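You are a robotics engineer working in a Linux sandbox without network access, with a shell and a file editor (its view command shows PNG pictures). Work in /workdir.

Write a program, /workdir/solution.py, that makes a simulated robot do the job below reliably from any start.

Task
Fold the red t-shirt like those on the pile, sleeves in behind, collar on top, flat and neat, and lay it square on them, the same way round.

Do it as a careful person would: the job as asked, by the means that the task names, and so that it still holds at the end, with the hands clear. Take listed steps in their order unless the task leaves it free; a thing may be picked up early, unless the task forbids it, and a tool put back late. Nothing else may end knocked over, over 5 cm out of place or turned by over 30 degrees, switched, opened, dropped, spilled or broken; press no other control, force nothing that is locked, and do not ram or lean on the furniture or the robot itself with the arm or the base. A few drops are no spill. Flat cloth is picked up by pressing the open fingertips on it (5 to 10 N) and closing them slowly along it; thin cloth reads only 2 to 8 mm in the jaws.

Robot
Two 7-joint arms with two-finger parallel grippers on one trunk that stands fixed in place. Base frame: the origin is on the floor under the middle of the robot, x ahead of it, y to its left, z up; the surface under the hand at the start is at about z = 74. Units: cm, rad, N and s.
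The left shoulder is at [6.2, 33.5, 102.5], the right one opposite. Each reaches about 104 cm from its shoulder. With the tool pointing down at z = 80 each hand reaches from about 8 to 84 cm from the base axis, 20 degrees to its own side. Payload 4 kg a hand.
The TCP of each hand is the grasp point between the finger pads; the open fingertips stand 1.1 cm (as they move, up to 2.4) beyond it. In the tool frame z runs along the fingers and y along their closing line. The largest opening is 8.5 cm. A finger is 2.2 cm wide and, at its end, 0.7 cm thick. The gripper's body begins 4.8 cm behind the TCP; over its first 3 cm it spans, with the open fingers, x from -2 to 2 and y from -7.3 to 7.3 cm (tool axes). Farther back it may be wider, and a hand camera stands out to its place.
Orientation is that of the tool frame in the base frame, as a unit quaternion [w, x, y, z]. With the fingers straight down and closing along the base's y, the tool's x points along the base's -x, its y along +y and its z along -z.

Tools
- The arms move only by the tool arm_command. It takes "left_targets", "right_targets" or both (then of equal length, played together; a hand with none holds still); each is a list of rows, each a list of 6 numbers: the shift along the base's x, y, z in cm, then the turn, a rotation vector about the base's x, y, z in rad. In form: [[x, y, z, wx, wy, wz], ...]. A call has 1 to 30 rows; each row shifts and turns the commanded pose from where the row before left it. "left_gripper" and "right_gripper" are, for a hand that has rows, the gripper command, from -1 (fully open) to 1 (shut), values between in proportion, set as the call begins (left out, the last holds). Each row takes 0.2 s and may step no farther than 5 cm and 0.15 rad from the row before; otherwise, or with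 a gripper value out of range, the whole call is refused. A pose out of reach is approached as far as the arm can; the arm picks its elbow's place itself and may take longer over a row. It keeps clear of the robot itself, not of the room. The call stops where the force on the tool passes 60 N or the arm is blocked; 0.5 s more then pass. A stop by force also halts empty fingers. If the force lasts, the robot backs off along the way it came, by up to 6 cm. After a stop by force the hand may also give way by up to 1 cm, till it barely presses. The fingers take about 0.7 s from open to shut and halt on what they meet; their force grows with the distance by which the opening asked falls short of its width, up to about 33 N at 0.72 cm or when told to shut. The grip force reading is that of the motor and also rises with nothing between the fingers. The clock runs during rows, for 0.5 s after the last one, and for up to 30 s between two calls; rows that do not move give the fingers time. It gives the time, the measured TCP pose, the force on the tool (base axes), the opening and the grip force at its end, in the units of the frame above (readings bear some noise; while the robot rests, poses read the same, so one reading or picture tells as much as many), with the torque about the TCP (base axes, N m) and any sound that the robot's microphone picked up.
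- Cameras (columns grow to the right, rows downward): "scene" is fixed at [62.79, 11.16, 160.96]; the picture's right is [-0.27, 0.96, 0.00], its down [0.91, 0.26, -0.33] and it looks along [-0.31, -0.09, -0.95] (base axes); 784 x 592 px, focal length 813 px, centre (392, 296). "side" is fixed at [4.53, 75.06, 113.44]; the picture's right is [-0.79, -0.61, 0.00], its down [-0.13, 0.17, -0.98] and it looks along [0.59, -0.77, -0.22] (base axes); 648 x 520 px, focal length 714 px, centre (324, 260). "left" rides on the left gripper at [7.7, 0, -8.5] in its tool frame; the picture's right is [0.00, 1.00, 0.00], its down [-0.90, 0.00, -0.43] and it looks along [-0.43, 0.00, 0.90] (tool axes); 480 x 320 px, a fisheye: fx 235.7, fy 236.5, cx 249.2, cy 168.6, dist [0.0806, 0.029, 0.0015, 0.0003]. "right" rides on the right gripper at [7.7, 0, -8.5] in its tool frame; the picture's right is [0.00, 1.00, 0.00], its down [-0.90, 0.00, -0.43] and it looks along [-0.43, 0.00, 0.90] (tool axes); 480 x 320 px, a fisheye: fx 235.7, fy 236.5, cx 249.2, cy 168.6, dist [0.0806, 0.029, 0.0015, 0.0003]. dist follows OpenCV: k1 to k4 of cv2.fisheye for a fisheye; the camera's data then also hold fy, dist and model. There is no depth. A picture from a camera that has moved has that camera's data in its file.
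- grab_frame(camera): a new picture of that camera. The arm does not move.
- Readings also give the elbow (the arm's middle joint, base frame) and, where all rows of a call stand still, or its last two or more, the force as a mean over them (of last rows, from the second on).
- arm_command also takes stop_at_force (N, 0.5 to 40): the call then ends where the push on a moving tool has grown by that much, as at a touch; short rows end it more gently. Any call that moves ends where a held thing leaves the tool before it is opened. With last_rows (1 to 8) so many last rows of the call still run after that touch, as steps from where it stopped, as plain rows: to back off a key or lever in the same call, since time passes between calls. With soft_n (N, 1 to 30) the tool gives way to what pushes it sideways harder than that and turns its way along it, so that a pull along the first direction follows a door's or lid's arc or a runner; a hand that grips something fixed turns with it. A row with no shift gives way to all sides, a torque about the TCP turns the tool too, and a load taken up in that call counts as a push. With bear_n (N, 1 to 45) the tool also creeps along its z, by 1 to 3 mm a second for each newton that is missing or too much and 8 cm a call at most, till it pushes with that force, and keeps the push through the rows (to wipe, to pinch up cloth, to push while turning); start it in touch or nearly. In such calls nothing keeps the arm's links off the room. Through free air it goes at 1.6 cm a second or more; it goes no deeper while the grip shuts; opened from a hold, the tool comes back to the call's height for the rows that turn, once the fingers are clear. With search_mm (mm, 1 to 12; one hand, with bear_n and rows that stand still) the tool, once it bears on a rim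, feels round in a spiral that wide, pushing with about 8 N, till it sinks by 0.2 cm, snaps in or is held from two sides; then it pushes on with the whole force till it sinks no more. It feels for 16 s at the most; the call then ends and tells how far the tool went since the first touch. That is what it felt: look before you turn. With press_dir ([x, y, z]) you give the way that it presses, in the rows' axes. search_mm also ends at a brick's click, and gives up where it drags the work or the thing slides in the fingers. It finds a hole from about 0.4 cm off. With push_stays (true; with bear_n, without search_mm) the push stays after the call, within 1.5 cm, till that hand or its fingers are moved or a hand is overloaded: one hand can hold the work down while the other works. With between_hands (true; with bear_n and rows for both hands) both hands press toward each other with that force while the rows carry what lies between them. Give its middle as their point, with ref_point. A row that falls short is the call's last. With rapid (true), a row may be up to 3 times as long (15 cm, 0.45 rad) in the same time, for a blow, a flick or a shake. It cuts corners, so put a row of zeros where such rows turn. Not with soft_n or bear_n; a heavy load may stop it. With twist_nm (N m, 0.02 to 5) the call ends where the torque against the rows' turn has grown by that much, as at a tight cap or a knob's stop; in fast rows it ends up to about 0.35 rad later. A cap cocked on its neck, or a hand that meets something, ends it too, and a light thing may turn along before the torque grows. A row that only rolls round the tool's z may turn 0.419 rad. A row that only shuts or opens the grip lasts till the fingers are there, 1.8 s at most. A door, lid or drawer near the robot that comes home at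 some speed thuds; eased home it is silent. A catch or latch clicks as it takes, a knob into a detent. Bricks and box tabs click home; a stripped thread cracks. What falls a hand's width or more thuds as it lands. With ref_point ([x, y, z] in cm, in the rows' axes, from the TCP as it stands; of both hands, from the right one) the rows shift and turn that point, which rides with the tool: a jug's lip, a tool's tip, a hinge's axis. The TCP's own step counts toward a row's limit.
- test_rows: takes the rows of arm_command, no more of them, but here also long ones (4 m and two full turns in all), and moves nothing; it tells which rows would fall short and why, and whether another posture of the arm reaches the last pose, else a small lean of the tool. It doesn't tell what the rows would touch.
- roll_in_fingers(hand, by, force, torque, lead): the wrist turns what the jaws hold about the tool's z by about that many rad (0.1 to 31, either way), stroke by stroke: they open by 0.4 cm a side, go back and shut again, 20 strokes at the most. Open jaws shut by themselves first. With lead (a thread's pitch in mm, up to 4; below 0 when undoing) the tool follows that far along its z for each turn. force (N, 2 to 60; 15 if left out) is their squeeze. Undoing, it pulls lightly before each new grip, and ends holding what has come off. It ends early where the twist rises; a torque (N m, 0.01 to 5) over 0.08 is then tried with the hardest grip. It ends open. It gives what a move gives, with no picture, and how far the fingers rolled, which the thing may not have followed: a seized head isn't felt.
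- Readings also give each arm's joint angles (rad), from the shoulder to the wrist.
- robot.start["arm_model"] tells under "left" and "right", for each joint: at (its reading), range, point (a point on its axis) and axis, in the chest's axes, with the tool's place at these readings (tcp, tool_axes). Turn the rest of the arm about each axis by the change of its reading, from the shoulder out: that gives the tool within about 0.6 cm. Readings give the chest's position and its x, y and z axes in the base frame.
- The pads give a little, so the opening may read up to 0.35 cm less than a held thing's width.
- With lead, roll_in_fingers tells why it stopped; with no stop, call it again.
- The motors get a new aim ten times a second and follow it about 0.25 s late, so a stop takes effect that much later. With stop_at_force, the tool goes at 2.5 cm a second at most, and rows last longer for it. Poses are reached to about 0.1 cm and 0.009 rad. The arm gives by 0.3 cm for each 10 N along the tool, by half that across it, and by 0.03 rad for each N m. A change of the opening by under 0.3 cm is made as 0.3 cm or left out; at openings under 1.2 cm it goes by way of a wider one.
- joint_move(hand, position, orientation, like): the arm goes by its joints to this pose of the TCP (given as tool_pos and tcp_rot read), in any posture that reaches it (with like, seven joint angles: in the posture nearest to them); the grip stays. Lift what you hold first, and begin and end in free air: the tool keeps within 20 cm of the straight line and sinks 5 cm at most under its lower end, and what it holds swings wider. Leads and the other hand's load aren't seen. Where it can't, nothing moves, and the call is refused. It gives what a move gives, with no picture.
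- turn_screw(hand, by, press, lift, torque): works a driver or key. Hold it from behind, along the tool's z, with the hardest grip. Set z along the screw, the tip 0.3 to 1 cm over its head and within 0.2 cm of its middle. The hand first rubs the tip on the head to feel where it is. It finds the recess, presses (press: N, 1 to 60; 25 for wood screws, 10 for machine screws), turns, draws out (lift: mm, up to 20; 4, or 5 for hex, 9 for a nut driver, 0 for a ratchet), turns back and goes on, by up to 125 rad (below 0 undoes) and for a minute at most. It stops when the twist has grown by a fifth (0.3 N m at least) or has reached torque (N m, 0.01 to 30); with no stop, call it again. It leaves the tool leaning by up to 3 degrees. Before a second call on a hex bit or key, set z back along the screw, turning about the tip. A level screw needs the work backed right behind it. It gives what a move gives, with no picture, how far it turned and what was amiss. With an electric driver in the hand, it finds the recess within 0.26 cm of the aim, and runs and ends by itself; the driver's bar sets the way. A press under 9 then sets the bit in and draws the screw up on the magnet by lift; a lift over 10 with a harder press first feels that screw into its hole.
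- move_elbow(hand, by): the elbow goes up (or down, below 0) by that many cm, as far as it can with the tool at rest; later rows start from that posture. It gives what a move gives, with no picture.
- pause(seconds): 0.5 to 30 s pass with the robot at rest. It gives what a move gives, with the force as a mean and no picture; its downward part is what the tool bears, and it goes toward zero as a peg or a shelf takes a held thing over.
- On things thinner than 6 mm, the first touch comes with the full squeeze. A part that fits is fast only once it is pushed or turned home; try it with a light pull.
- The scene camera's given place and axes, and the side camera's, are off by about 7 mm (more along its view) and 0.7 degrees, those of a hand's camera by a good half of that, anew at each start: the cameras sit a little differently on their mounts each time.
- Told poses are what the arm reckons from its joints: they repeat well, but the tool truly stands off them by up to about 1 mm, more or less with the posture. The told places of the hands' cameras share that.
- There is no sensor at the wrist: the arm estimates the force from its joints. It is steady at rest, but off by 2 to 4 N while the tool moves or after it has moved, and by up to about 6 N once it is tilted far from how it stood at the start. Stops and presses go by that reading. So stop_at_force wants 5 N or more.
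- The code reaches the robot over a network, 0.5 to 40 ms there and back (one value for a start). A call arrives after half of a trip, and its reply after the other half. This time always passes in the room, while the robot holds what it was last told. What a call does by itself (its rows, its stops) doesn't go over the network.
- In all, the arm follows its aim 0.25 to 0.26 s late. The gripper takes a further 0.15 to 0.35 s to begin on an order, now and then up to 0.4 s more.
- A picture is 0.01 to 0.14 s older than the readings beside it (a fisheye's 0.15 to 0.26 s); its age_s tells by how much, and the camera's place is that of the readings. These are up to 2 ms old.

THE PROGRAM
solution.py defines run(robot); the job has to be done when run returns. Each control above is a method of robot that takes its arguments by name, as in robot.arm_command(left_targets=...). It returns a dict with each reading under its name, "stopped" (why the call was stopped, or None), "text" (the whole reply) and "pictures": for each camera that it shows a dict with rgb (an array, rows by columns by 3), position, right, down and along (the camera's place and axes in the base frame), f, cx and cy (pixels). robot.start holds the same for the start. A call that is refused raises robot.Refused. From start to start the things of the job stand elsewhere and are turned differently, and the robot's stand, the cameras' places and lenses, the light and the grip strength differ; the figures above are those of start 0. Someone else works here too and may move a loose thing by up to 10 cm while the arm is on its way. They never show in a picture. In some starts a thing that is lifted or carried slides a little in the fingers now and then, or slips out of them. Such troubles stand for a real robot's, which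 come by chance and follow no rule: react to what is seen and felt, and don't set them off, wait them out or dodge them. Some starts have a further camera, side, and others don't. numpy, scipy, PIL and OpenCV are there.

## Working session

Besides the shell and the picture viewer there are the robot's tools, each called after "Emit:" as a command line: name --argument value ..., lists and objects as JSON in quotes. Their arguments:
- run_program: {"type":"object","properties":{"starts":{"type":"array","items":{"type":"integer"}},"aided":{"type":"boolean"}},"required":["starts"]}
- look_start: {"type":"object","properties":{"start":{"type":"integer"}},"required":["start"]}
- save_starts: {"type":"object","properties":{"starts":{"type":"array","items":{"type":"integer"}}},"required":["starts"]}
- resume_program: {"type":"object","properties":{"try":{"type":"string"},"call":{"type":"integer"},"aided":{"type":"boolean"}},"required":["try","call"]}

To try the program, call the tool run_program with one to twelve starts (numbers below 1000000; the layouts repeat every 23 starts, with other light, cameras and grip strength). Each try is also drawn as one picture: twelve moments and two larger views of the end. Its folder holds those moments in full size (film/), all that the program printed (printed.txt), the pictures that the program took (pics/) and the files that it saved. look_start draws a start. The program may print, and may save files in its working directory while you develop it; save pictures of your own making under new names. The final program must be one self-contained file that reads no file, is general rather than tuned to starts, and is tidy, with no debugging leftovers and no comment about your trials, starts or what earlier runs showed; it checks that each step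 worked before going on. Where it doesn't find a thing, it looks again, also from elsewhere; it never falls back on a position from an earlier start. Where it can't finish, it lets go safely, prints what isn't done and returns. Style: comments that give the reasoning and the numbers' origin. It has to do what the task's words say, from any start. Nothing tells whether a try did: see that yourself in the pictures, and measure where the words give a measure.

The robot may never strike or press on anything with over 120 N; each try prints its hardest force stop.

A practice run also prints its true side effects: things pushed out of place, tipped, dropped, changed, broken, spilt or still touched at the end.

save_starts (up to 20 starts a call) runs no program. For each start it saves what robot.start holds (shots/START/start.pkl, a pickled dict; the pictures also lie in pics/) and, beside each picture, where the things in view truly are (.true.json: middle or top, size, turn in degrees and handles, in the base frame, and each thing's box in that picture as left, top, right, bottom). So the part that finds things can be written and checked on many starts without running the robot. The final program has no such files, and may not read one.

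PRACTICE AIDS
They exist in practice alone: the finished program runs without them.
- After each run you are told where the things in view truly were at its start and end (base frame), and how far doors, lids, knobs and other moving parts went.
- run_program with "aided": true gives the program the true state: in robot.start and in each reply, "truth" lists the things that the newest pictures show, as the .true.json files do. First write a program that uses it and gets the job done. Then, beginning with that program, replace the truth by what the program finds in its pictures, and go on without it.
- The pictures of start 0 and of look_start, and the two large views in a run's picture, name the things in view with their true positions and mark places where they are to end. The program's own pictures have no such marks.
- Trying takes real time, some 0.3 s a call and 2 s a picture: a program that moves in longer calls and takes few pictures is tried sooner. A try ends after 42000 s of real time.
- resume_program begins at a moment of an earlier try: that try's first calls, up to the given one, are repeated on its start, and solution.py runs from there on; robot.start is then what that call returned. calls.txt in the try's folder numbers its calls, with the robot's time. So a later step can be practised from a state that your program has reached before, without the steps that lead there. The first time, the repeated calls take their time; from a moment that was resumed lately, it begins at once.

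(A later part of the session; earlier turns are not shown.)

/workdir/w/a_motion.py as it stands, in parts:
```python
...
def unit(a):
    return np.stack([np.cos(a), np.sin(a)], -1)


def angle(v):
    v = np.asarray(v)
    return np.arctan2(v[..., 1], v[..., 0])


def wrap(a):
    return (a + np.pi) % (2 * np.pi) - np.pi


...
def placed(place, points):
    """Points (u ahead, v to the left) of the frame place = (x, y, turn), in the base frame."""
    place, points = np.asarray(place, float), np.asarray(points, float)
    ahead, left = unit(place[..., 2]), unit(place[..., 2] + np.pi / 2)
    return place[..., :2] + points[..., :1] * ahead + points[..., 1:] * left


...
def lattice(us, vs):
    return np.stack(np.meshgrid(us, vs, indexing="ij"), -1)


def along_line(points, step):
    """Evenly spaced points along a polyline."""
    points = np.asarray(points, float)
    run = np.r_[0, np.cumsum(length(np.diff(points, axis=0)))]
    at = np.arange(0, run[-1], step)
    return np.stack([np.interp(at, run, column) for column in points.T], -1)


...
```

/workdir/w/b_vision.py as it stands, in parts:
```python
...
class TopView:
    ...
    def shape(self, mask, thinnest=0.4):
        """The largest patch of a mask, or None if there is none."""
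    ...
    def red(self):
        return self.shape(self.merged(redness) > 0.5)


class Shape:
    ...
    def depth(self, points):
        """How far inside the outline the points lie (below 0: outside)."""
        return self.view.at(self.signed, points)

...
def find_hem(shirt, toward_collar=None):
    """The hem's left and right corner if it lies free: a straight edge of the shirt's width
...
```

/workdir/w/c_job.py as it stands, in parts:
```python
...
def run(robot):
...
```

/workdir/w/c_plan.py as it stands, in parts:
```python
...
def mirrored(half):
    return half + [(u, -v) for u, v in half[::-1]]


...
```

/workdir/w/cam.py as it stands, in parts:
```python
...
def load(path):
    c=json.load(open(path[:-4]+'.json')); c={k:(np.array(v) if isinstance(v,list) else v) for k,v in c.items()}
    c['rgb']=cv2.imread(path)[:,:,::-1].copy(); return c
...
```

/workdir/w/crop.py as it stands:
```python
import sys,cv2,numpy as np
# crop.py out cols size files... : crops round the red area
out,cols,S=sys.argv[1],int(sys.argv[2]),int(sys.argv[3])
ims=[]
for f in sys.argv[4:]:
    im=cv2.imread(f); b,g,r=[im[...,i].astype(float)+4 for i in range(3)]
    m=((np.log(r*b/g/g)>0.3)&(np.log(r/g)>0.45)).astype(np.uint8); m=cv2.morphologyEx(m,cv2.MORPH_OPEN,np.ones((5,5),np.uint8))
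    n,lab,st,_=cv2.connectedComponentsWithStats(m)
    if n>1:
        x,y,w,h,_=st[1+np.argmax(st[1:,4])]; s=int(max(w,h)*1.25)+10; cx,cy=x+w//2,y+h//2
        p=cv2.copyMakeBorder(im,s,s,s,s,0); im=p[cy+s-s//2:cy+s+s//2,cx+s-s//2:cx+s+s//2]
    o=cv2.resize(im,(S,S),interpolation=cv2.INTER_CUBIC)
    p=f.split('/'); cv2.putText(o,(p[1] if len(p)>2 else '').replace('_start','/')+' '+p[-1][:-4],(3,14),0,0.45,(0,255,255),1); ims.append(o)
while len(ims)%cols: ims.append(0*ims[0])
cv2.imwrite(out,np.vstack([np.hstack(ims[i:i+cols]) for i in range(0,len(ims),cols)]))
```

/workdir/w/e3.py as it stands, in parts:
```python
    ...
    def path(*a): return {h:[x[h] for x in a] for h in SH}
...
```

```bash
cd /workdir; cat > w/ds.py <<'EOF'
import glob,re,cv2,numpy as np,pickle,ast
out=[]
for d in sorted(glob.glob('runs/0[12]*')):
    try: L=[l for l in open(d+'/log.txt') if l.startswith('shirt area')]
    except: continue
    fs=sorted(glob.glob(d+'/d*_shirt_*.png'),key=lambda f:int(re.search(r'/d(\d+)_',f).group(1)))
    if len(fs)!=len(L): continue
    seen=0
    for f,l in zip(fs,L):
        st=f.split('_shirt_')[1][:-4]
        if not re.search('corners|hem|draw_out|open|spread|again',st): continue
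        m=re.search(r'TRUTH c(\[\[.*\]\]) n(\[.*?\]) open (\S+)',l)
        im=cv2.imread(f)
        if im.shape[0]!=420: continue
        out.append(dict(f=f,st=st,area=float(l.split()[2]),c=np.array(ast.literal_eval(m.group(1))) if m else None,n=np.array(ast.literal_eval(m.group(2))) if m else None,open=float(m.group(3)) if m else None))
pickle.dump(out,open('w/ds.pkl','wb'))
import collections
print(len(out),collections.Counter((o['f'][5:8],o['st'],o['c'] is not None) for o in out))
EOF
python3 w/ds.py; python3 - <<'EOF'
import subprocess,glob
fs=[]
for s in (70,71,73,78,79,80,82,83,85,88,91):
    g=sorted(glob.glob('/workdir/runs/020_start%d/d0*pinch_lay_by_corners.png'%s))[:1]+sorted(glob.glob('/workdir/runs/020_start%d/d[01]*pinch_lay_by_hem.png'%s))[:1]
    fs+=[f[9:] for f in g]
subprocess.run(['python3','w/crop.py','w/s.png','8','220']+fs,cwd='/workdir')
EOF
```

```text
192 Counter({('020', 'lay_by_corners', True): 49, ('020', 'lay_by_hem', True): 35, ('017', 'lay_by_hem', True): 26, ('017', 'lay_by_corners', True): 24, ('019', 'lay_by_corners', True): 20, ('019', 'lay_by_hem', True): 14, ('020', 'draw_out', True): 12, ('017', 'spread_sleeves', True): 10, ('017', 'draw_out', True): 1, ('019', 'draw_out', True): 1})
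```

View /workdir/w/s.png

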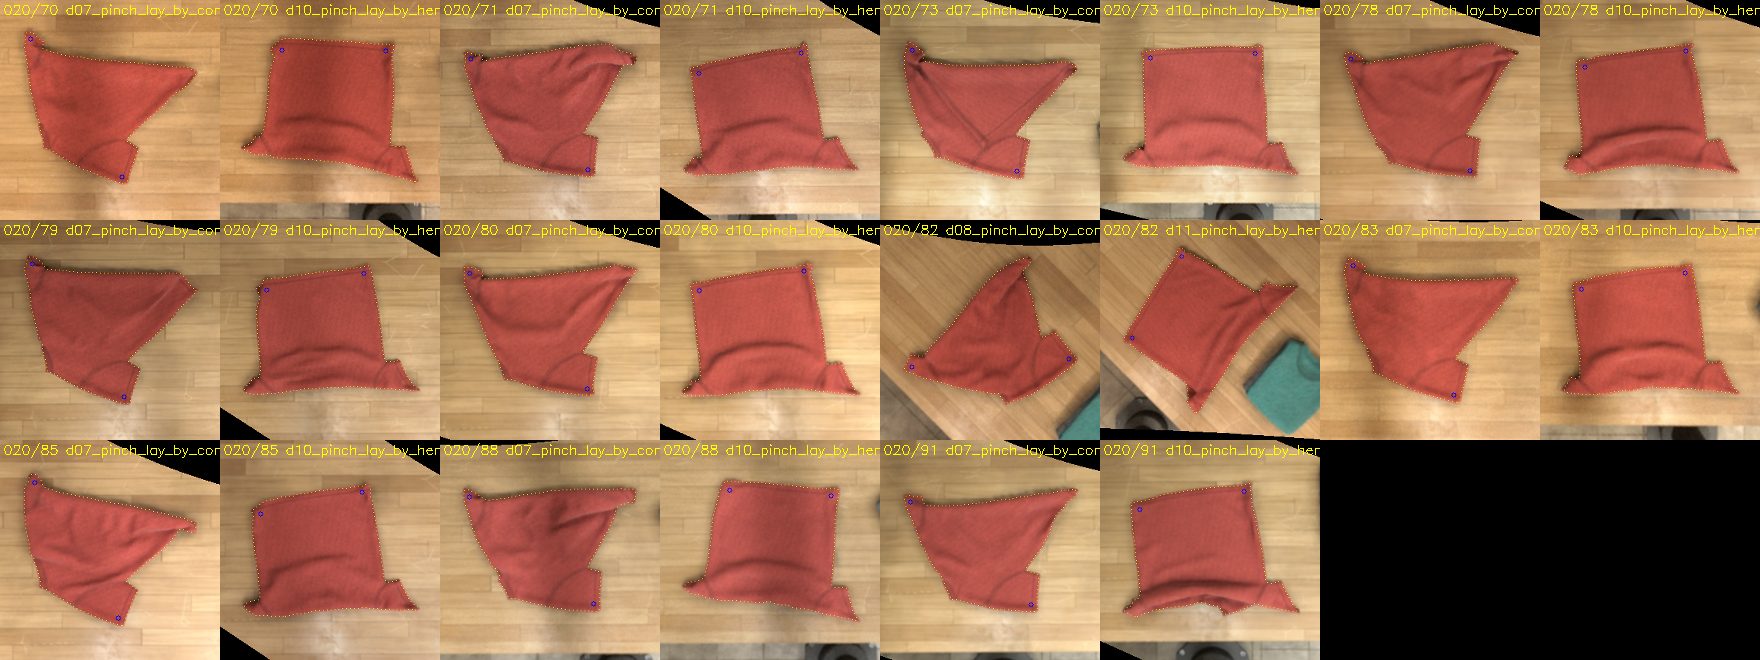

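```bash
cd /workdir; cat > w/m1.py <<'EOF'
import pickle,sys,time
exec(open('w/a_motion.py').read()+open('w/b_vision.py').read()+open('w/c_plan.py').read())
class V(TopView):
    def __init__(s,f):
        im=cv2.imread(f)[::-1,::-1,::-1]; s.cell,s.z,s.origin=0.2,74,np.zeros(2)
        st=np.arange(0,im.shape[0])*0.2; s.xy=lattice(st,st)
        im=np.ascontiguousarray(im); s.layers=[(cv2.medianBlur(im,3),np.ones(im.shape[:2]))]; s.weight=s.layers[0][1]; s.im=im
OUT=mirrored([(21.5,15.3),(-3.3,15.6),(-2.6,19.8),(-11,24.2),(-17,14.5),(-20.3,6.4),(-21.5,5.3),(-20.4,2)])
def match(shirt,W=1.3,OUTER=3.5,K=1.0):
    border=along_line(OUT+OUT[:1],2.0)
    out=unit(angle(np.roll(border,-1,0)-np.roll(border,1,0))-np.pi/2)
    def score(places):
        inner,outer,beyond=(shirt.depth(placed(places[:,None],border+k*out))>0 for k in (-W,W,OUTER))
        return (inner&~outer).mean(1)-K*beyond.mean(1)
    shifts=lattice(*[np.arange(-12,12.1,1.2)]*2).reshape(-1,2)+shirt.middle
    res=[]
    for t in np.radians(np.arange(0,360,4)):
        p=np.c_[shifts,np.full(len(shifts),t)]; s=score(p); res.append(np.r_[p[np.argmax(s)],s.max()])
    res=np.array(res); b=res[np.argmax(res[:,3])]
    other=res[np.abs(wrap(res[:,2]-b[2]))>0.6][:,3].max()
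    return b[:3],b[3],other
if __name__=='__main__':
    D=pickle.load(open('w/ds.pkl','rb')); R=[]
    kw=eval('dict(%s)'%(sys.argv[1] if len(sys.argv)>1 else ''))
    for o in D:
        if o['open']>0.9 and not o['f'].startswith('runs/020'): continue
        v=V(o['f']); sh=v.red(); t=time.time(); p,s,o2=match(sh,**kw)
        c=o['c'][:,:2]; tr=angle(c[:2].mean(0)-o['n'][:2])
        hem=find_hem(sh)
        R.append(dict(o,p=p,s=s,o2=o2,err=abs(wrap(p[2]-tr)),hem=hem,dt=time.time()-t))
    pickle.dump(R,open('w/m1.pkl','wb'))
    print(len(R),np.mean([r['dt'] for r in R]))
    for lo,hi in ((-1,.2),(.2,.25),(.25,.3),(.3,.35),(.35,.4),(.4,.5),(.5,.6),(.6,1)):
        x=[r for r in R if lo<r['s']<=hi]; print(lo,hi,len(x),'right',sum(r['err']<0.6 for r in x),'margin',np.round([r['s']-r['o2'] for r in x if r['err']>=0.6],2))
EOF
python3 w/m1.py
```

```text
147 0.4053302492414202
-1 0.2 0 right 0 margin []
0.2 0.25 1 right 0 margin [0.02]
0.25 0.3 12 right 1 margin [0.04 0.01 0.01 0.   0.   0.02 0.   0.   0.04 0.02 0.01]
0.3 0.35 11 right 1 margin [0.02 0.05 0.1  0.02 0.02 0.05 0.   0.1  0.01 0.01]
0.35 0.4 8 right 6 margin [0.06 0.05]
0.4 0.5 45 right 45 margin []
0.5 0.6 23 right 23 margin []
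0.6 1 47 right 47 margin []
```

```bash
cd /workdir; cat > w/m2.py <<'EOF'
import sys; sys.path.insert(0,'w')
from m1 import *
R=pickle.load(open('w/m1.pkl','rb')); import re
sel=[r for r in R if eval(sys.argv[1])]; sel.sort(key=lambda r:r['s']); ims=[]; S=200
for r in sel[:54]:
    v=V(r['f']); im=v.im.copy(); px=lambda p:(int(p[1]/0.2),int(p[0]/0.2))
    for p in placed(r['p'],along_line(OUT+OUT[:1],1.0)): cv2.circle(im,px(p),1,(255,255,255),-1)
    if r['hem'] is not None:
        for p in r['hem']: cv2.circle(im,px(p),7,(0,0,255),2)
    c=px(r['p']); pad=cv2.copyMakeBorder(im,200,200,200,200,0); im=pad[c[1]+40:c[1]+360,c[0]+40:c[0]+360]
    o=cv2.resize(np.ascontiguousarray(im[::-1,::-1,::-1]),(S,S),interpolation=cv2.INTER_AREA)
    cv2.putText(o,'%s %.2f %s'%(re.sub(r'runs/0|start|_shirt.*','',r['f']),r['s'],'WRONG' if r['err']>0.6 else ''),(3,12),0,0.42,(0,255,255),1); ims.append(o)
while len(ims)%9: ims.append(0*ims[0])
cv2.imwrite('w/s.png',np.vstack([np.hstack(ims[i:i+9]) for i in range(0,len(ims),9)])); print(len(sel))
EOF
python3 w/m2.py "r['open']<0.9 and (int(re.search(r'/d(\d+)',r['f']).group(1))>9 or r['s']<0.4) and 'draw_out' not in r['f']"
```

```text
44
```

View /workdir/w/s.png

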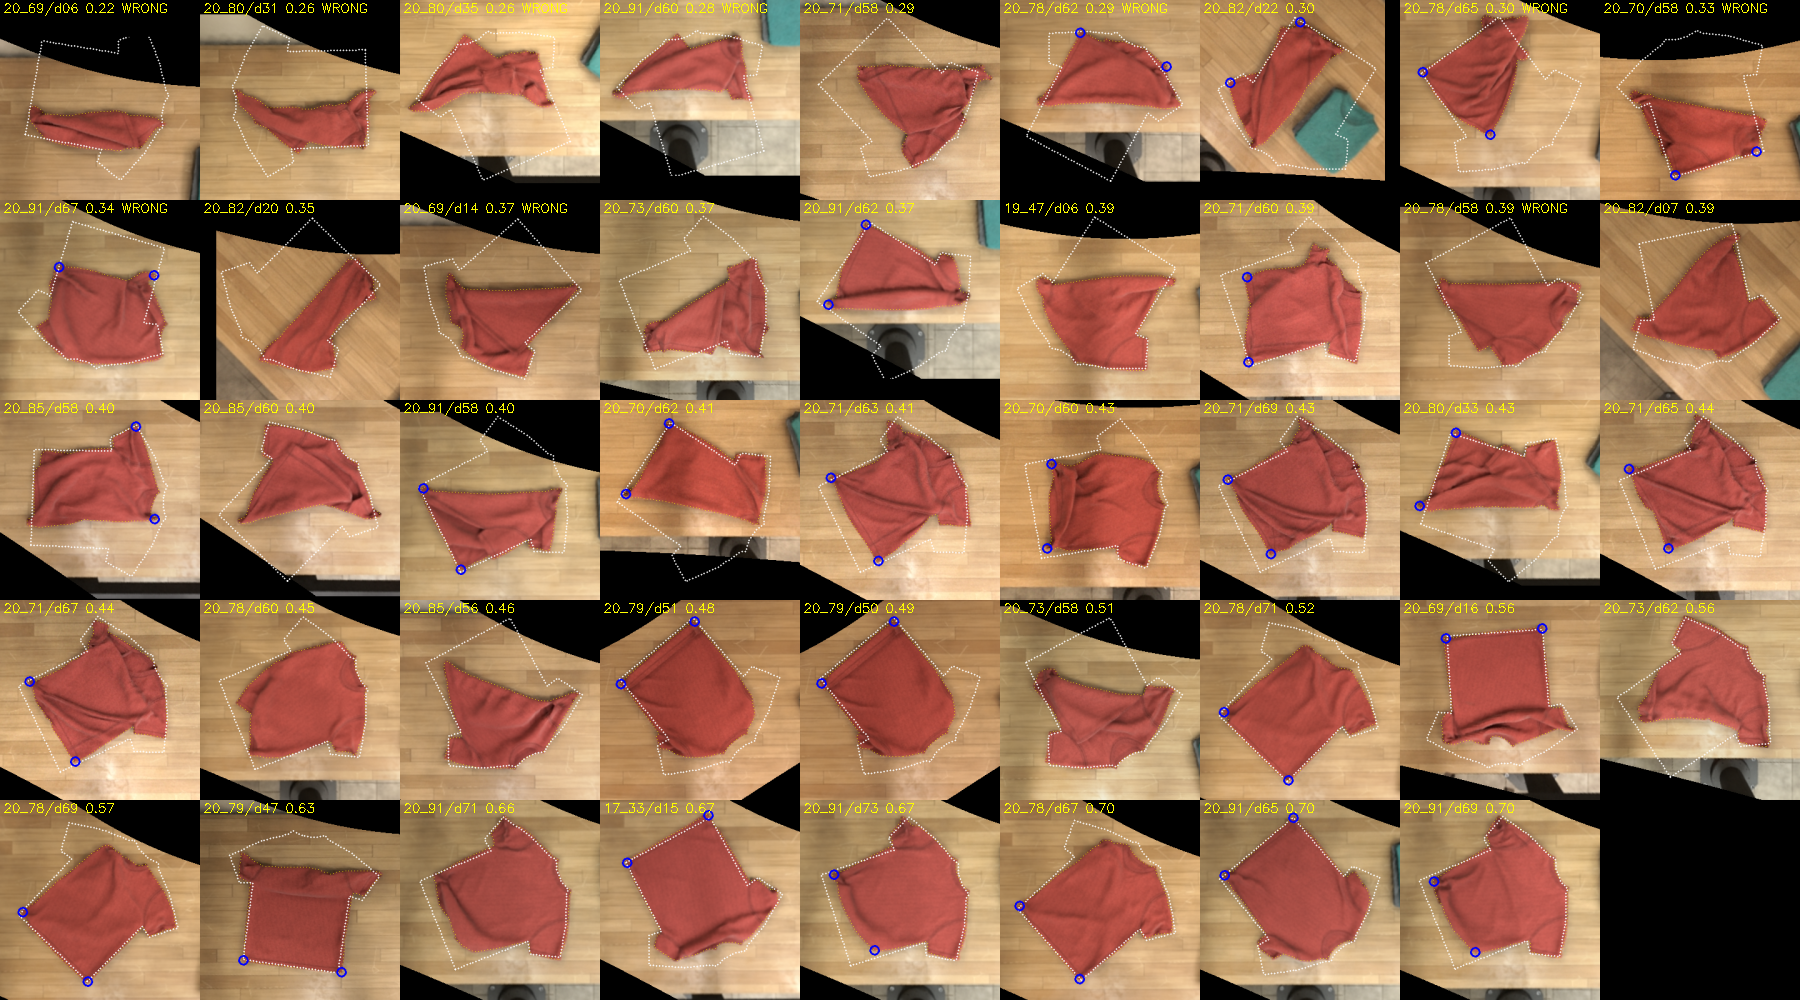

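```bash
cd /workdir; ls runs/020_start79 | grep -E '^d(4[0-9]|[5-8][0-9]).*png' | tr '\n' ' '; python3 w/crop.py w/s.png 6 300 $(ls runs/020_start79/d*.png | grep -E 'd(4[0-9]|[5-8][0-9])_pinch' ); for s in 70 71 73 78 79 80 83 85 91; do echo $s; grep -E '   = place|^choice' runs/020_start$s/log.txt | sed -e 's/TRUTH.*open/open/' -e 's/= place \[[^]]*\]//' | cut -c1-200 | head -$([ $s = 79 ] && echo 20 || echo 9) | grep -v choice | tail -n +2; done
```

```text
d40_shirt_shake_out.png d41_shirt_shake_out.png d42_pinch_draw_out.png d43_shirt_draw_out.png d44_pile.png d45_pinch_draw_out.png d46_pinch_draw_out.png d47_shirt_lay_by_corners.png d48_pile.png d49_pinch_lay_by_hem.png d50_shirt_lay_by_hem.png d51_shirt_lay_by_hem.png d52_pinch_take_side.png d55_shirt_take_side.png d58_pinch_take_side.png d63_shirt_take_side.png d66_pinch_take_side.png d69_shirt_take_side.png d72_pinch_fold_in_half.png d77_pile.png d78_shirt_fold_in_half.png d81_pinch_lay_on_pile.png d88_result.png 70
    misfit 0.39 ends [-21.77, 21.84] wide [20.77, -21.16] edges [15.4, 16.0, 16.1, 18.7, 19.5, 16.9] [15.2, 16.0, 16.0, 20.4, 20.9, 18.0] open 0.94 top 78.1
    misfit 0.43 ends [-21.31, 21.69] wide [21.43, -25.03] edges [15.2, 15.7, 16.0, 21.2, 19.7, 14.8] [15.6, 16.5, 16.7, 21.8, 24.5, 17.8] open 0.96 top 76.2
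    misfit 0.27 ends [-21.16, 21.81] wide [23.98, -9.66] edges [14.6, 15.4, 15.7, 20.9, 24.1, 16.7] [8.7, 8.9, 9.0, 8.7, 9.2, 9.8] open 0.74 top 76.5
    misfit 0.33 ends [-21.53, 21.83] wide [9.24, -9.07] edges [9.3, 8.7, 8.1, 8.2, 8.6, 9.0] [8.9, 9.2, 8.9, 8.8, 8.9, 9.0] open 0.51 top 78.3
71
    misfit 0.52 ends [-22.11, 22.27] wide [20.93, -20.65] edges [15.7, 16.0, 16.2, 18.1, 19.0, 14.7] [15.5, 15.9, 16.2, 20.5, 20.6, 17.6] open 0.94 top 77.3
    misfit 0.46 ends [-21.58, 21.88] wide [21.92, -24.74] edges [15.5, 15.9, 16.3, 20.5, 19.8, 14.5] [15.9, 16.2, 16.5, 21.5, 24.2, 18.1] open 0.96 top 76.0
    misfit 0.21 ends [-21.78, 22.05] wide [21.58, -9.31] edges [15.1, 15.3, 15.5, 19.6, 21.1, 15.2] [8.4, 8.9, 8.7, 8.9, 9.0, 9.3] open 0.7 top 77.0
    misfit 0.34 ends [-21.89, 21.95] wide [9.07, -9.02] edges [8.9, 8.7, 8.8, 8.8, 9.0, 9.1] [8.8, 9.2, 9.0, 8.9, 8.7, 8.9] open 0.52 top 77.6
73
    misfit 0.48 ends [-21.92, 21.87] wide [19.94, -23.98] edges [15.2, 16.5, 16.7, 18.0, 19.8, 18.1] [15.4, 15.6, 15.5, 20.4, 23.2, 17.3] open 0.96 top 76.7
    misfit 0.51 ends [-21.65, 22.01] wide [20.39, -24.76] edges [15.6, 16.3, 16.6, 18.8, 20.4, 17.4] [15.7, 16.1, 16.3, 21.3, 24.2, 17.5] open 0.96 top 76.3
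    misfit 0.2 ends [-21.72, 21.7] wide [23.02, -10.29] edges [15.1, 15.3, 15.4, 20.3, 23.1, 17.2] [10.3, 10.2, 9.9, 9.7, 9.9, 10.1] open 0.77 top 77.0
    misfit 0.18 ends [-21.68, 21.7] wide [9.58, -9.44] edges [9.5, 9.7, 9.3, 9.0, 9.3, 9.5] [9.2, 9.4, 9.6, 9.2, 9.3, 9.4] open 0.55 top 76.9
78
    misfit 0.41 ends [-21.94, 21.85] wide [20.21, -20.28] edges [15.2, 15.8, 16.1, 19.7, 19.2, 17.1] [15.4, 15.7, 15.8, 18.8, 20.3, 17.1] open 0.93 top 76.4
    misfit 0.38 ends [-21.46, 21.72] wide [20.74, -24.75] edges [15.6, 15.9, 16.3, 20.4, 19.7, 17.0] [15.6, 15.8, 16.3, 21.5, 24.6, 17.6] open 0.96 top 76.2
    misfit 0.18 ends [-21.43, 21.72] wide [20.02, -9.29] edges [15.1, 15.3, 15.6, 19.6, 18.9, 16.3] [9.2, 9.2, 8.8, 8.9, 9.0, 9.1] open 0.72 top 77.0
    misfit 0.24 ends [-21.48, 21.96] wide [9.2, -9.06] edges [9.3, 9.0, 8.5, 8.5, 8.8, 9.0] [9.0, 9.1, 8.9, 8.8, 8.7, 8.6] open 0.52 top 77.2
79
    misfit 0.48 ends [-21.92, 22.19] wide [20.54, -20.46] edges [14.5, 16.5, 16.6, 19.8, 19.6, 17.4] [15.2, 15.6, 15.6, 18.3, 20.6, 16.6] open 0.93 top 77.7
    misfit 0.48 ends [-21.24, 22.32] wide [20.79, -24.86] edges [15.3, 16.5, 16.8, 20.3, 19.9, 16.8] [15.5, 15.9, 16.2, 21.5, 24.7, 17.1] open 0.97 top 76.2
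    misfit 0.24 ends [-21.43, 22.36] wide [19.61, -9.96] edges [14.2, 15.3, 15.5, 18.8, 19.2, 16.1] [10.0, 10.0, 9.5, 9.5, 9.5, 9.6] open 0.72 top 76.3
    misfit 0.25 ends [-21.76, 22.24] wide [9.82, -9.67] edges [9.9, 9.8, 9.2, 9.0, 9.3, 9.5] [9.4, 9.7, 9.3, 9.3, 9.1, 9.0] open 0.54 top 78.2
    misfit 0.77 ends [-17.41, 21.6] wide [18.87, -15.57] edges [16.0, 15.7, 17.7, 17.7, 15.1, 7.3] [15.6, 15.7, 15.5, 14.9, 14.1, 8.1] open 0.76 top 77.1
    misfit 0.76 ends [-17.41, 21.57] wide [18.99, -15.47] edges [16.2, 16.0, 17.9, 17.6, 15.3, 7.4] [15.3, 15.5, 15.4, 14.7, 13.9, 7.9] open 0.76 top 77.1
    misfit 0.9 ends [-17.1, 21.81] wide [19.11, -24.45] edges [16.7, 16.0, 18.0, 18.3, 15.4, 6.3] [15.5, 16.0, 20.0, 24.6, 19.3, 7.5] open 0.83 top 77.3
    misfit 0.75 ends [-17.48, 21.59] wide [22.62, -11.05] edges [15.6, 15.3, 15.3, 21.6, 18.0, 6.2] [11.0, 10.9, 10.6, 10.7, 10.6, 8.7] open 0.7 top 77.0
    misfit 0.77 ends [-17.54, 21.64] wide [10.61, -9.87] edges [10.5, 10.6, 10.0, 9.9, 9.7, 7.5] [9.8, 9.9, 9.7, 10.0, 9.9, 8.2] open 0.52 top 77.0
80
    misfit 0.5 ends [-22.1, 22.12] wide [20.31, -21.15] edges [15.1, 15.7, 15.9, 18.4, 19.2, 16.6] [15.3, 16.5, 16.5, 21.2, 20.2, 18.2] open 0.94 top 77.1
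    misfit 0.48 ends [-21.76, 21.97] wide [21.35, -24.86] edges [15.4, 15.9, 16.3, 20.1, 20.0, 16.9] [15.6, 16.2, 16.5, 21.6, 24.4, 18.6] open 0.97 top 76.1
83
    misfit 0.43 ends [-22.13, 21.92] wide [22.0, -21.81] edges [15.5, 16.1, 16.4, 19.2, 20.6, 14.5] [15.3, 15.7, 15.8, 20.3, 20.7, 17.7] open 0.95 top 77.3
    misfit 0.47 ends [-21.7, 21.57] wide [23.68, -24.13] edges [15.3, 15.9, 16.4, 21.4, 23.3, 17.5] [16.0, 16.4, 16.2, 20.7, 23.3, 18.0] open 0.98 top 76.8
    misfit 0.18 ends [-21.7, 21.63] wide [9.6, -23.57] edges [9.8, 9.6, 9.3, 9.0, 8.9, 9.2] [15.1, 15.5, 15.2, 20.2, 22.8, 16.7] open 0.74 top 77.3
    misfit 0.17 ends [-21.73, 21.42] wide [9.27, -9.46] edges [9.3, 9.3, 8.9, 8.9, 8.9, 8.9] [9.3, 9.2, 9.0, 9.0, 9.2, 9.6] open 0.53 top 78.0
85
    misfit 0.47 ends [-21.81, 22.37] wide [19.69, -20.68] edges [14.7, 16.2, 16.8, 18.8, 19.2, 16.9] [14.8, 15.5, 15.6, 18.1, 20.9, 16.7] open 0.92 top 77.0
    misfit 0.45 ends [-21.69, 21.96] wide [20.13, -24.54] edges [15.2, 16.4, 16.9, 19.8, 19.6, 16.8] [15.4, 15.6, 15.8, 21.1, 24.2, 17.3] open 0.96 top 76.2
    misfit 0.23 ends [-21.57, 21.84] wide [19.19, -10.9] edges [14.4, 15.5, 15.5, 19.2, 18.7, 15.7] [10.8, 10.3, 9.8, 9.4, 9.4, 9.3] open 0.73 top 76.3
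    misfit 0.3 ends [-21.49, 22.19] wide [10.19, -9.55] edges [10.4, 9.9, 8.9, 8.8, 9.0, 9.2] [9.7, 9.4, 9.4, 9.0, 9.1, 8.9] open 0.54 top 77.9
91
    misfit 0.36 ends [-21.47, 21.77] wide [20.04, -18.79] edges [15.1, 15.7, 16.2, 18.2, 19.2, 16.1] [15.0, 16.0, 16.1, 17.8, 18.8, 17.2] open 0.92 top 76.7
    misfit 0.37 ends [-21.44, 21.75] wide [20.39, -24.65] edges [15.3, 16.0, 16.2, 18.7, 19.3, 14.3] [15.3, 15.9, 16.2, 21.3, 24.2, 17.7] open 0.95 top 76.0
    misfit 0.22 ends [-21.38, 21.97] wide [23.16, -9.49] edges [15.0, 15.3, 15.6, 20.2, 23.2, 16.7] [8.4, 8.9, 8.9, 8.7, 9.0, 9.4] open 0.74 top 76.3
    misfit 0.23 ends [-21.58, 21.81] wide [9.31, -9.04] edges [9.2, 8.9, 8.7, 8.8, 9.1, 9.3] [8.3, 9.0, 9.0, 8.9, 9.1, 9.0] open 0.53 top 77.8
```

View /workdir/w/s.png

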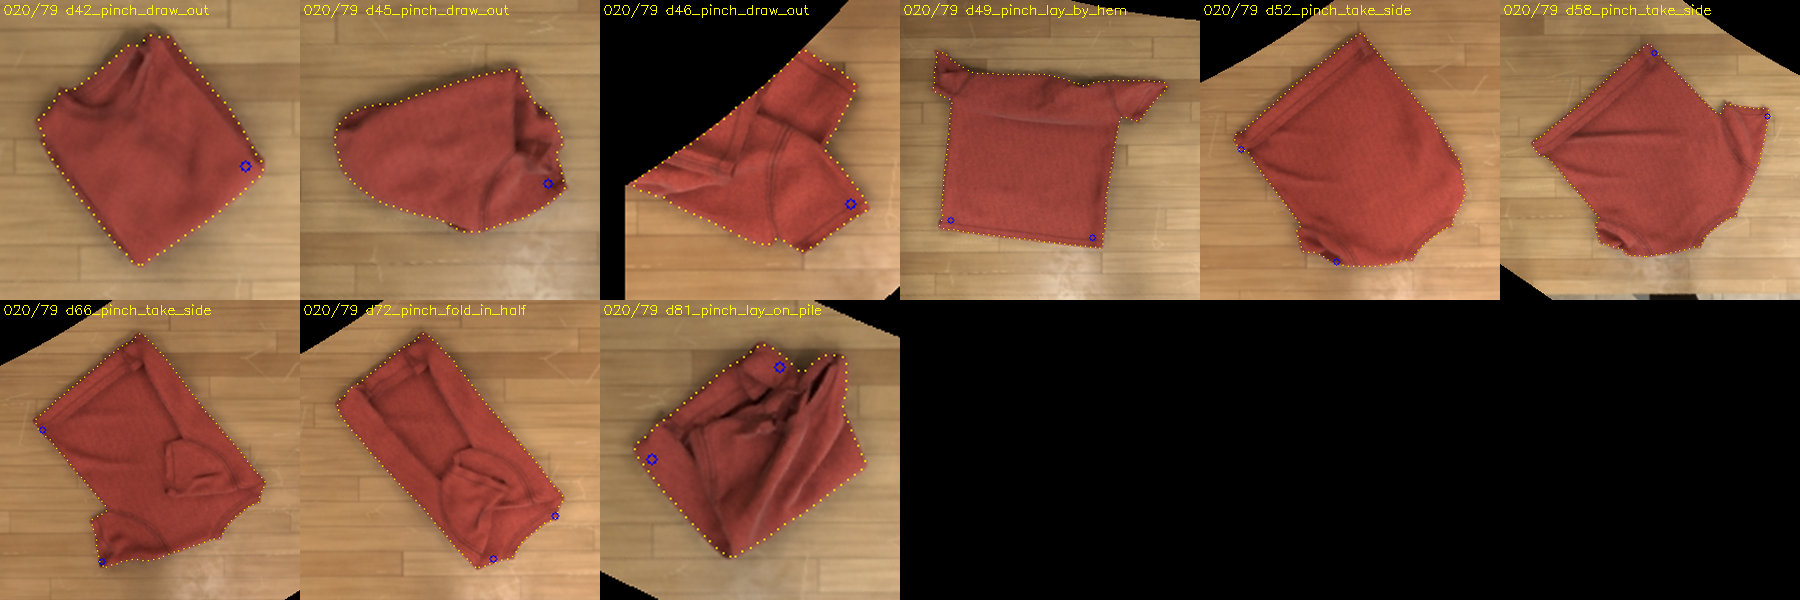

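```bash
cd /workdir; cat w/p3.py; cat w/p4.py; python3 w/p4.py 13:66,-33,-0.4 19:60,27,0.7 1:63,24,0.6
```

```text
import pickle,time,sys
for f in ('a_motion','b_vision','c_plan','c_job'): exec(open(f'/workdir/w/{f}.py').read())
exec(sys.argv[1])
for k in map(int,sys.argv[2:]):
    try: d=pickle.load(open(f'/workdir/w/scenes/{k}.pkl','rb'))
    except: d=dict(hull=np.array([(27,-73),(97,-73),(97,63),(27,63)]),pile=np.array([47.5,-30.7,-.03]))
    (cx,cy),(w,h),a=cv2.minAreaRect(np.float32(d['hull'])); table=Box(np.array([cx,cy,np.radians(a)]),w,h); pile=Box(d['pile'],21.7,18)
    P=Planner(table,pile); t0=time.time()
    c=mirrored([(HALF + 2, 15.5), (-15, 15.5), (-HALF - 2, 7)])
    f=lambda p: side_by_side(p, 20, 13.5, 1) + side_by_side(p, -28, 13.5, 44)
    p=P.best_place(c,lambda p: f(p)+least(P.side_costs(p,[]))+P.crowding(p, mirrored([(-10, 21), (-HALF - 7, 8)]), 9))[None]
    print(k,p[0].round(1),'room %.1f lay %.1f'%(P.crowding(p,along_line(c+c[:1],7),2)[0],f(p)[0]),end=' ')
    taken=[]
    for i in range(3):
        fc=P.side_costs(p,taken); w=cheapest(fc); print(str(w).replace(' ',''),least(fc).round(1),'p%.1f'%one_side(p,w[2],w[0]*22,w[0]*14.7)[0],end=' '); taken.append(w[0]); p=shifted(p,.7,w[0]*w[1])
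    h=P.half_costs(p); print('pull',cheapest(h),least(h).round(1),'%.0fs'%(time.time()-t0),flush=True)
import resource; print('MB',resource.getrusage(0).ru_maxrss//1024)
import pickle,time,sys
for f in ('a_motion','b_vision','c_plan','c_job'): exec(open(f'/workdir/w/{f}.py').read())
ims=[]
FLAT=mirrored([(21.5,0),(21.5,15.3),(-3.3,15.3),(-2.6,19.8),(-11,24.2),(-17.3,13),(-20.3,6.4),(-21.5,5.3),(-19.9,0)])
for a in sys.argv[1:]:
    k,*ps=a.split(':'); d=pickle.load(open(f'/workdir/w/scenes/{k}.pkl','rb'))
    im=np.full((480,640,3),255,np.uint8); px=lambda p:np.int32(np.c_[320-3*np.atleast_2d(p)[:,1],440-3*np.atleast_2d(p)[:,0]])
    cv2.polylines(im,[px(np.array(d['hull'],float))],1,(0,100,200),1); cv2.fillPoly(im,[px(placed(d['pile'],folded_outline(22.9,18.9)))],(150,150,0))
    for h,c in (('left',(255,0,0)),('right',(0,160,0))):
        for r in (2,33,70.8,80.6,89.6): cv2.circle(im,tuple(px(SHOULDER[h][:2])[0].tolist()),int(3*r),c,1)
    for p in ps: cv2.polylines(im,[px(placed(np.array(eval(p),float),FLAT))],1,(0,0,255),1)
    cv2.putText(im,k,(5,20),0,.7,(0,0,0),2); ims.append(im)
while len(ims)%3: ims.append(ims[0]*0)
cv2.imwrite('s.png',np.vstack([np.hstack(ims[i:i+3]) for i in range(0,len(ims),3)]))
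```

View /workdir/w/s.png

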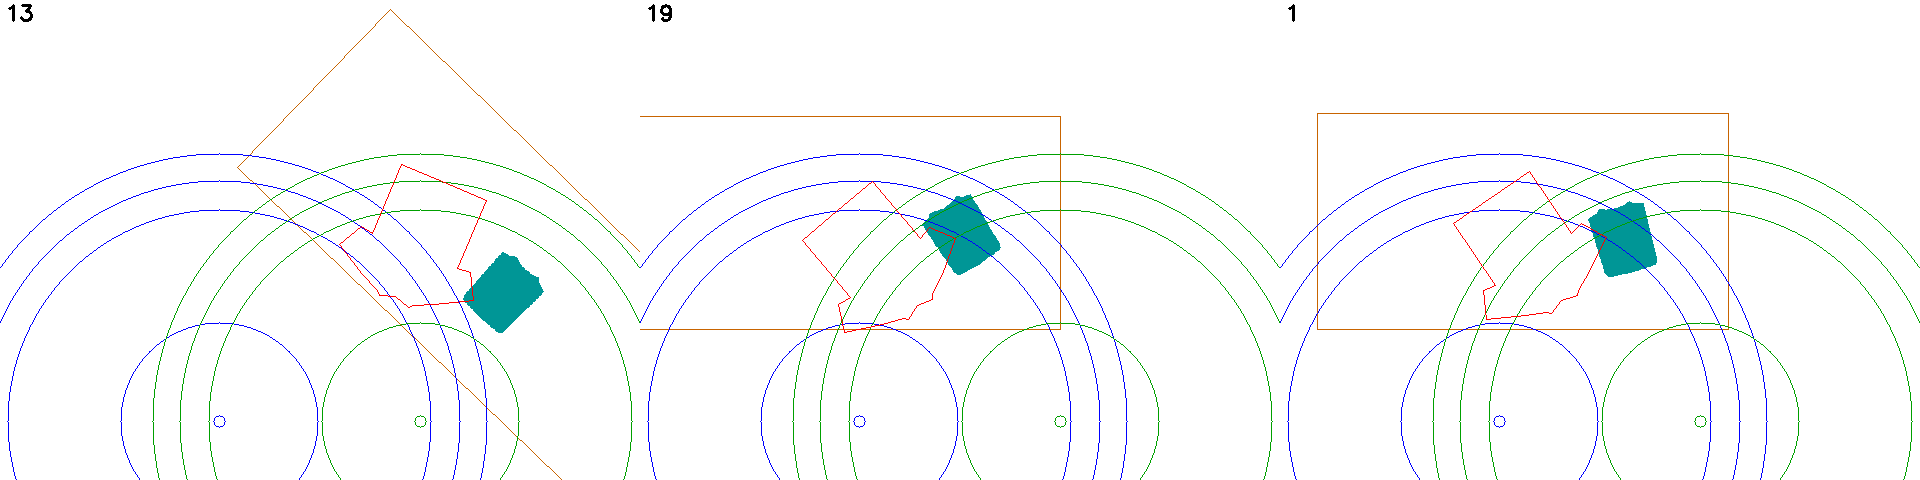

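```bash
cd /workdir; mv s.png w/s.png; sed -i "s#'s.png'#'/workdir/w/s.png'#" w/p4.py; python3 w/p3.py "" 13 19 1
```

```text
13 [ 66.  -30.   -0.4] room 12.8 lay 12.6 (1,15,'left') [33.1] p0.6 (-1,18,'left') [17.4] p1.6 (1,0,'left') [12.6] p0.4 pull 16 [11.] 4s
19 [60.  27.   0.7] room 4.2 lay 8.0 (1,11,'right') [17.8] p0.0 (-1,13,'right') [10.8] p0.0 (1,0,'right') [5.5] p0.0 pull 16 [4.8] 4s
1 [63.  24.   0.7] room 0.6 lay 6.4 (1,11,'right') [9.2] p0.0 (-1,13,'right') [6.2] p0.0 (1,0,'right') [3.9] p0.0 pull 20 [3.8] 4s
MB 121
```

View /workdir/w/s.png

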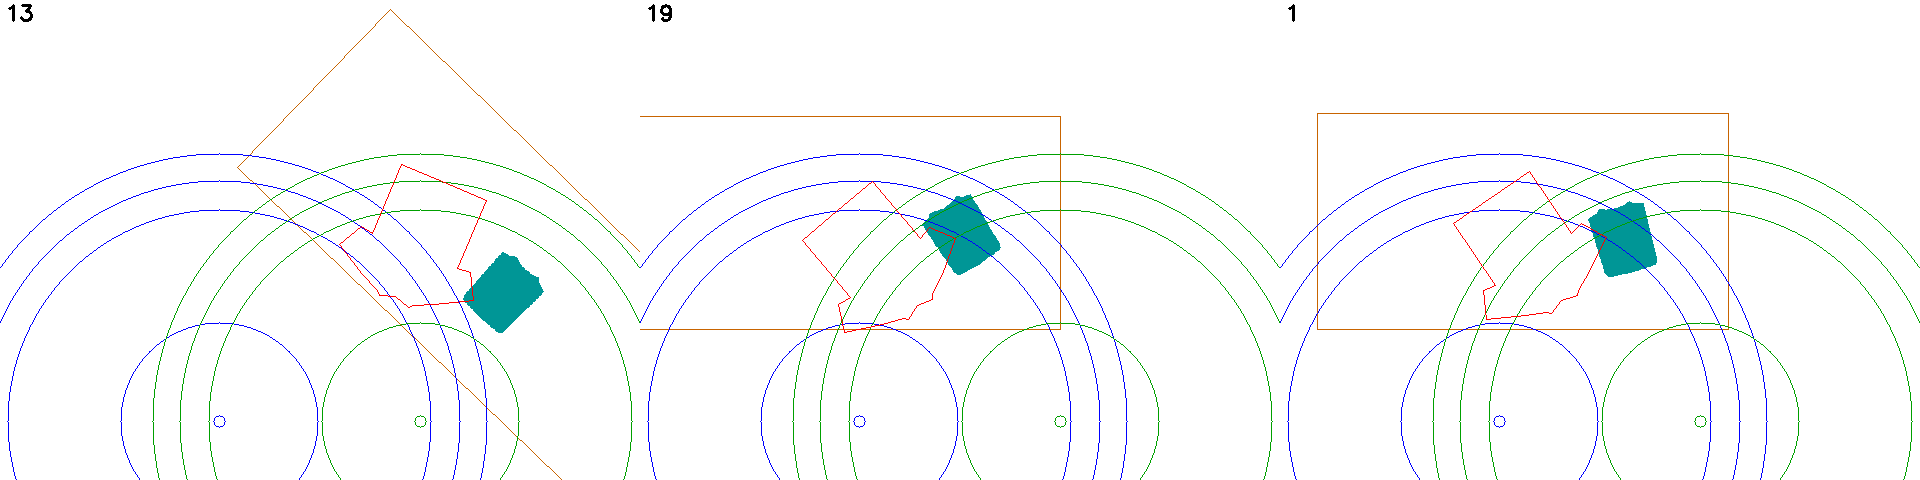

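```bash
cd /workdir/runs; grep -l 'left the tool\|lost the cloth\|has been moved' */log.txt | while read f; do echo $f $(awk '/^## /{s=$2} /left the tool|lost the cloth|has been moved/{print s; exit}' $f) $(grep -m1 -o 'left the tool\|lost the cloth\|has been moved' $f); done; ls | wc -l; grep -h -B4 -m1 'left the tool' 020_start83/log.txt | cut -c1-330; grep -h '      ! ' 0[12]*/log.txt | sed -e 's/[0-9.]\+/N/g' | sort | uniq -c | sort -rn | head -20 | cut -c1-220; cat /workdir/w/mock2.py | head -70
```

```text
015_start2/log.txt lay_on_pile left the tool
017_start25/log.txt fold_in_half lost the cloth
017_start27/log.txt fold_in_half left the tool
020_start83/log.txt draw_out left the tool
131
  t=304.8 dt=3.2 rows=13 real=8  L [64.86,-16.88,90.64] F[3.3,1.5,-2.1] w=3.19 g=0.1 J[1.0,1.1,0.5,0.7,0.0,1.1,-1.1] E[26,2,122]
  t=306.1 dt=1.3 rows=4 real=31  L [65.15,-17.03,81.5] F[1.6,3.4,6.8] w=3.28 g=0.9 J[1.0,1.3,0.4,0.6,0.0,1.2,-1.1] E[29,0,115]
  t=311.6 dt=5.5 rows=1 real=256  L [65.11,-17.19,81.58] F[1.8,-0.2,5.0] w=0.67 g=3.1 J[1.0,1.3,0.4,0.6,0.0,1.2,-1.1] E[29,0,115]
   got (0.67, 3.1, 0.46)
  t=313.0 dt=1.4 rows=25 real=36 stopped in row 4 (left hand): the held thing left the tool; the commanded pose is now the measured one L [64.88,-16.56,94.31] F[2.7,1.2,-1.5] w=0.0 g=13.8 J[0.9,1.0,0.4,0.7,-0.0,1.1,-1.0] E[28,5,126]
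    115       ! stopped in row N (right hand): the force on the tool changed by as much as was asked; the commanded pose now lies on the row's line, as far along as the tool got
     83       ! stopped in row N (left hand): the force on the tool changed by as much as was asked; the commanded pose now lies on the row's line, as far along as the tool got
      6       ! left hand out of reach, approached as far as the arm can: row N (row N: joint N at its end (N is at the shoulder); short by N cm and N rad)
      4       ! stops so far: N, the hardest at N N
      4       ! right hand out of reach, approached as far as the arm can: row N (row N: the arm would meet the other arm; short by N cm and N rad)
      3       ! stops so far: N
      3       ! right hand out of reach, approached as far as the arm can: row N (row N: joint N at its end (N is at the shoulder); short by N cm and N rad)
      3       ! hardest press of base, trunk or arm so far: N N
      2       ! the left upper arm leant on something, up to N N
      2       ! stopped in row N (left hand): the held thing left the tool; the commanded pose is now the measured one
      2       ! stopped in row N (left hand): the force on the tool passed its limit at N N (the readings are from after the stop); the commanded pose is now the measured one
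      2       ! stopped in row N (left hand): the arm was blocked (upper arm on something outside); the commanded pose is now the measured one
      2       ! left hand out of reach, approached as far as the arm can: row N (row N: the arm would meet the other arm; short by N cm and N rad)
      1       ! stopped in row N (right hand): the held thing left the tool; the commanded pose is now the measured one
      1       ! left hand out of reach, approached as far as the arm can: row N (row N: the arm is stretched; short by N cm and N rad)
"""stand-in robot with a drawn scene, for catching coding, reach and clearance errors"""
import pickle,json,sys,os,numpy as np,cv2,runpy
from scipy.spatial.transform import Rotation as Rot
SH={'left':np.array([6.2,33.4,102.5]),'right':np.array([6.2,-33.4,102.5])}
U=lambda a:np.array([np.cos(a),np.sin(a)])
def pl(p,pts): pts=np.array(pts,float); return p[:2]+pts[:,:1]*U(p[2])+pts[:,1:]*U(p[2]+np.pi/2)
def sym(h): return h+[(a,-b) for a,b in h[::-1]]
FLAT=sym([(-21.5,0),(-21.5,15.3),(3.3,15.3),(2.6,19.8),(11,24.2),(17.3,13),(20.3,6.4),(21.5,5.3),(19.9,0)])
PILE=sym([(-11,0),(-11,8.9),(8.8,8.9),(9.8,6.2),(11,5.1),(9.4,0)])
cc,rr=np.meshgrid(np.arange(480.),np.arange(320.)); a=(cc-249.2)/235.7; b=(rr-168.6)/236.5; td=np.hypot(a,b)+1e-9
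T=np.linspace(0,1.4,500); th=np.interp(td,T*(1+.0806*T**2+.029*T**4+.0015*T**6+.0003*T**8),T)
RAY=np.dstack([np.sin(th)*a/td,np.sin(th)*b/td,np.cos(th)])
def segd(a,b,c,d):
    t=np.linspace(0,1,12)[:,None]; return np.linalg.norm((a+(b-a)*t)[:,None]-(c+(d-c)*t)[None],axis=-1).min()
class Robot:
    class Refused(Exception): pass
    def __init__(s,n):
        s.start=pickle.load(open(f'/workdir/shots/{n}/start.pkl','rb')); s.r=dict(s.start); s.r['text']='time'; s.g={'left':8.5,'right':8.5}
        f=f'/workdir/w/scenes/{n}.pkl'
        if os.path.exists(f): d=pickle.load(open(f,'rb')); s.hull,s.pile,s.red=d['hull'],d['pile'],d['heap']
        else: s.hull=np.array([(27,-73),(97,-73),(97,63),(27,63)]); s.pile=np.array([47.5,-30.7,-.03]); s.red=pl(np.array([51,-1,0.]),[(10,-10),(3,12),(-11,3),(-6,-8)])
        s.stage=0; s.name=''; s.worst={}; s.shut={}; s.awake=0; s.last=-9; s.start['truth']=s.truth(); s.start['pictures']={}; s.pose=None; s.high=np.zeros(2)
    def truth(s): return [dict(name='red t-shirt',own_corners=[[0,0,0]]*4,neck=[0,0,0],lies_open=0,top_z=0),dict(name='folded teal t-shirt',centre=s.pile[:2].tolist(),yaw=np.degrees(s.pile[2])-90)]
    def joint_move(s,hand,position,orientation,like):
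        s.r=dict(s.r); s.r[hand+'_tool_pos']=position; s.r[hand+'_tcp_rot']=orientation; s.r[hand+'_joint angles']=like; return s.r
    def move_elbow(s,hand,by): return s.r
    def note(s,k,v):
        if v>s.worst.get(k,(-1e9,))[0]: s.worst[k]=(round(float(v),2),s.name[:9],s.r['time'])
    def limbs(s,h,p,M):
        z=M.as_matrix()[:,2]; w=p-30.95*z; d=w-SH[h]; L=np.linalg.norm(d); s.note('stretch',L); s.note('-near',-L); s.r['time']>4 and s.note('-sing',-np.linalg.norm(d-(0,0,42.1)))
        a=np.arccos(np.clip((L*L+31.45**2-42.1**2)/(2*L*31.45),-1,1)); u=d/L; v=np.array([0,0,1.])-u*u[2]; v/=np.linalg.norm(v)
        fore=u*np.cos(a)-v*np.sin(a); s.note('j6',np.arccos(fore@z))
        ax=np.cross(fore,z); x0=np.cross(z,ax); x=M.as_matrix()[:,0]
        if s.r['time']>8 and np.linalg.norm(ax)>.3: s.note('j7',abs(np.arctan2(np.cross(x0,x)@z,x0@x)))
        for q in ((7.7+2,0,-8.5),(0,6.5,-5.5),(0,-6.5,-5.5)):
            q=p+M.apply(q); s.note('-low',74-q[2])
        c=p+M.apply((8,0,-9)); hull=np.float32(s.hull)
        for q in (c,p):
            if q[0]>60 or q[1]>45: s.note('outside',-cv2.pointPolygonTest(hull,(float(q[0]),float(q[1])),True))
        return [(p-4*z,w),(w,w-31.45*fore),(p-9*z,c-M.apply((3,0,0)))]
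    def arm_command(s,**a):
        r=dict(s.r); r['stopped']=None; P={}; hs=[h for h in SH if h+'_targets' in a]; n=len(a[hs[0]+'_targets']); json.dumps(a)
        for h in SH: q=r[h+'_tcp_rot']; P[h]=[np.array(r[h+'_tool_pos'],float),Rot.from_quat(q[1:]+q[:1])]
        opened=[]
        for h in hs:
            assert len(a[h+'_targets'])==n<=30
            if h+'_gripper' in a:
                assert -1<=a[h+'_gripper']<=1; w=(1-a[h+'_gripper'])*4.25
                if w==0 and P[h][0][2]<82: s.shut[h]=P[h][0][:2]+2.4*P[h][1].apply((0,0,1))[:2]
                elif w>0 and h in s.shut: opened.append(h)
                r[h+'_gripper_width']=w if w>0 else .3
        if len(opened)==2: s.released({h:P[h][0][:2]+2.4*P[h][1].apply((0,0,1))[:2] for h in SH})
        if len(opened)==1 and s.stage==0: s.red=pl(np.r_[P[opened[0]][0][:2],s.dirn],[(2,0),(-30,7),(-42,2),(-30,-7)])
        for h in opened: del s.shut[h]
        for i in range(n):
            for h in hs:
                w=a[h+'_targets'][i]; k=3 if a.get('rapid') else 1; assert np.linalg.norm(w[:3])<=5*k and np.linalg.norm(w[3:])<=.15*k
                P[h]=[P[h][0]+w[:3],Rot.from_rotvec(w[3:])*P[h][1]]
                if 'stop_at_force' in a:
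                    top=78.2 if np.linalg.norm(P[h][0][:2]-s.pile[:2])<9 else 74
                    if P[h][0][2]<top+2.4: P[h][0][2]=top+2.4; r['stopped']='touch'
                elif n==1 and abs(w[2]+.4)<1e-3: P[h][0][2]+=.4
            if len(s.shut)==2 and P['left'][0][2]>100: s.high=(P['left'][0][:2]+P['right'][0][:2])/2
            A,B=(s.limbs(h,*P[h]) for h in SH); G=np.array([[segd(*x,*y) for x in A] for y in B]); s.note("-gap",-G.min()); G.min()<11.5 and os.environ.get("V") and print(s.name,s.r["time"],i,n,G.round(0).tolist(),*[(P[h][0].round(0).tolist(),P[h][1].apply((0,0,1))[:2].round(2).tolist(),P[h][1].apply((1,0,0))[:2].round(1).tolist()) for h in SH])
            if r['stopped']: break
        for h in SH:
            q=P[h][1].as_quat().tolist(); r[h+'_tool_pos']=P[h][0].tolist(); r[h+'_tcp_rot']=q[3:]+q[:3]; r[h+'_elbow']=s.limbs(h,*P[h])[1][1].tolist()
        if len(s.shut)==1 and s.stage==0:
            h=next(iter(s.shut)); p=P[h][0][:2]; d=p-np.array(s.r[h+'_tool_pos'][:2])
            s.dirn=np.arctan2(d[1],d[0])
```

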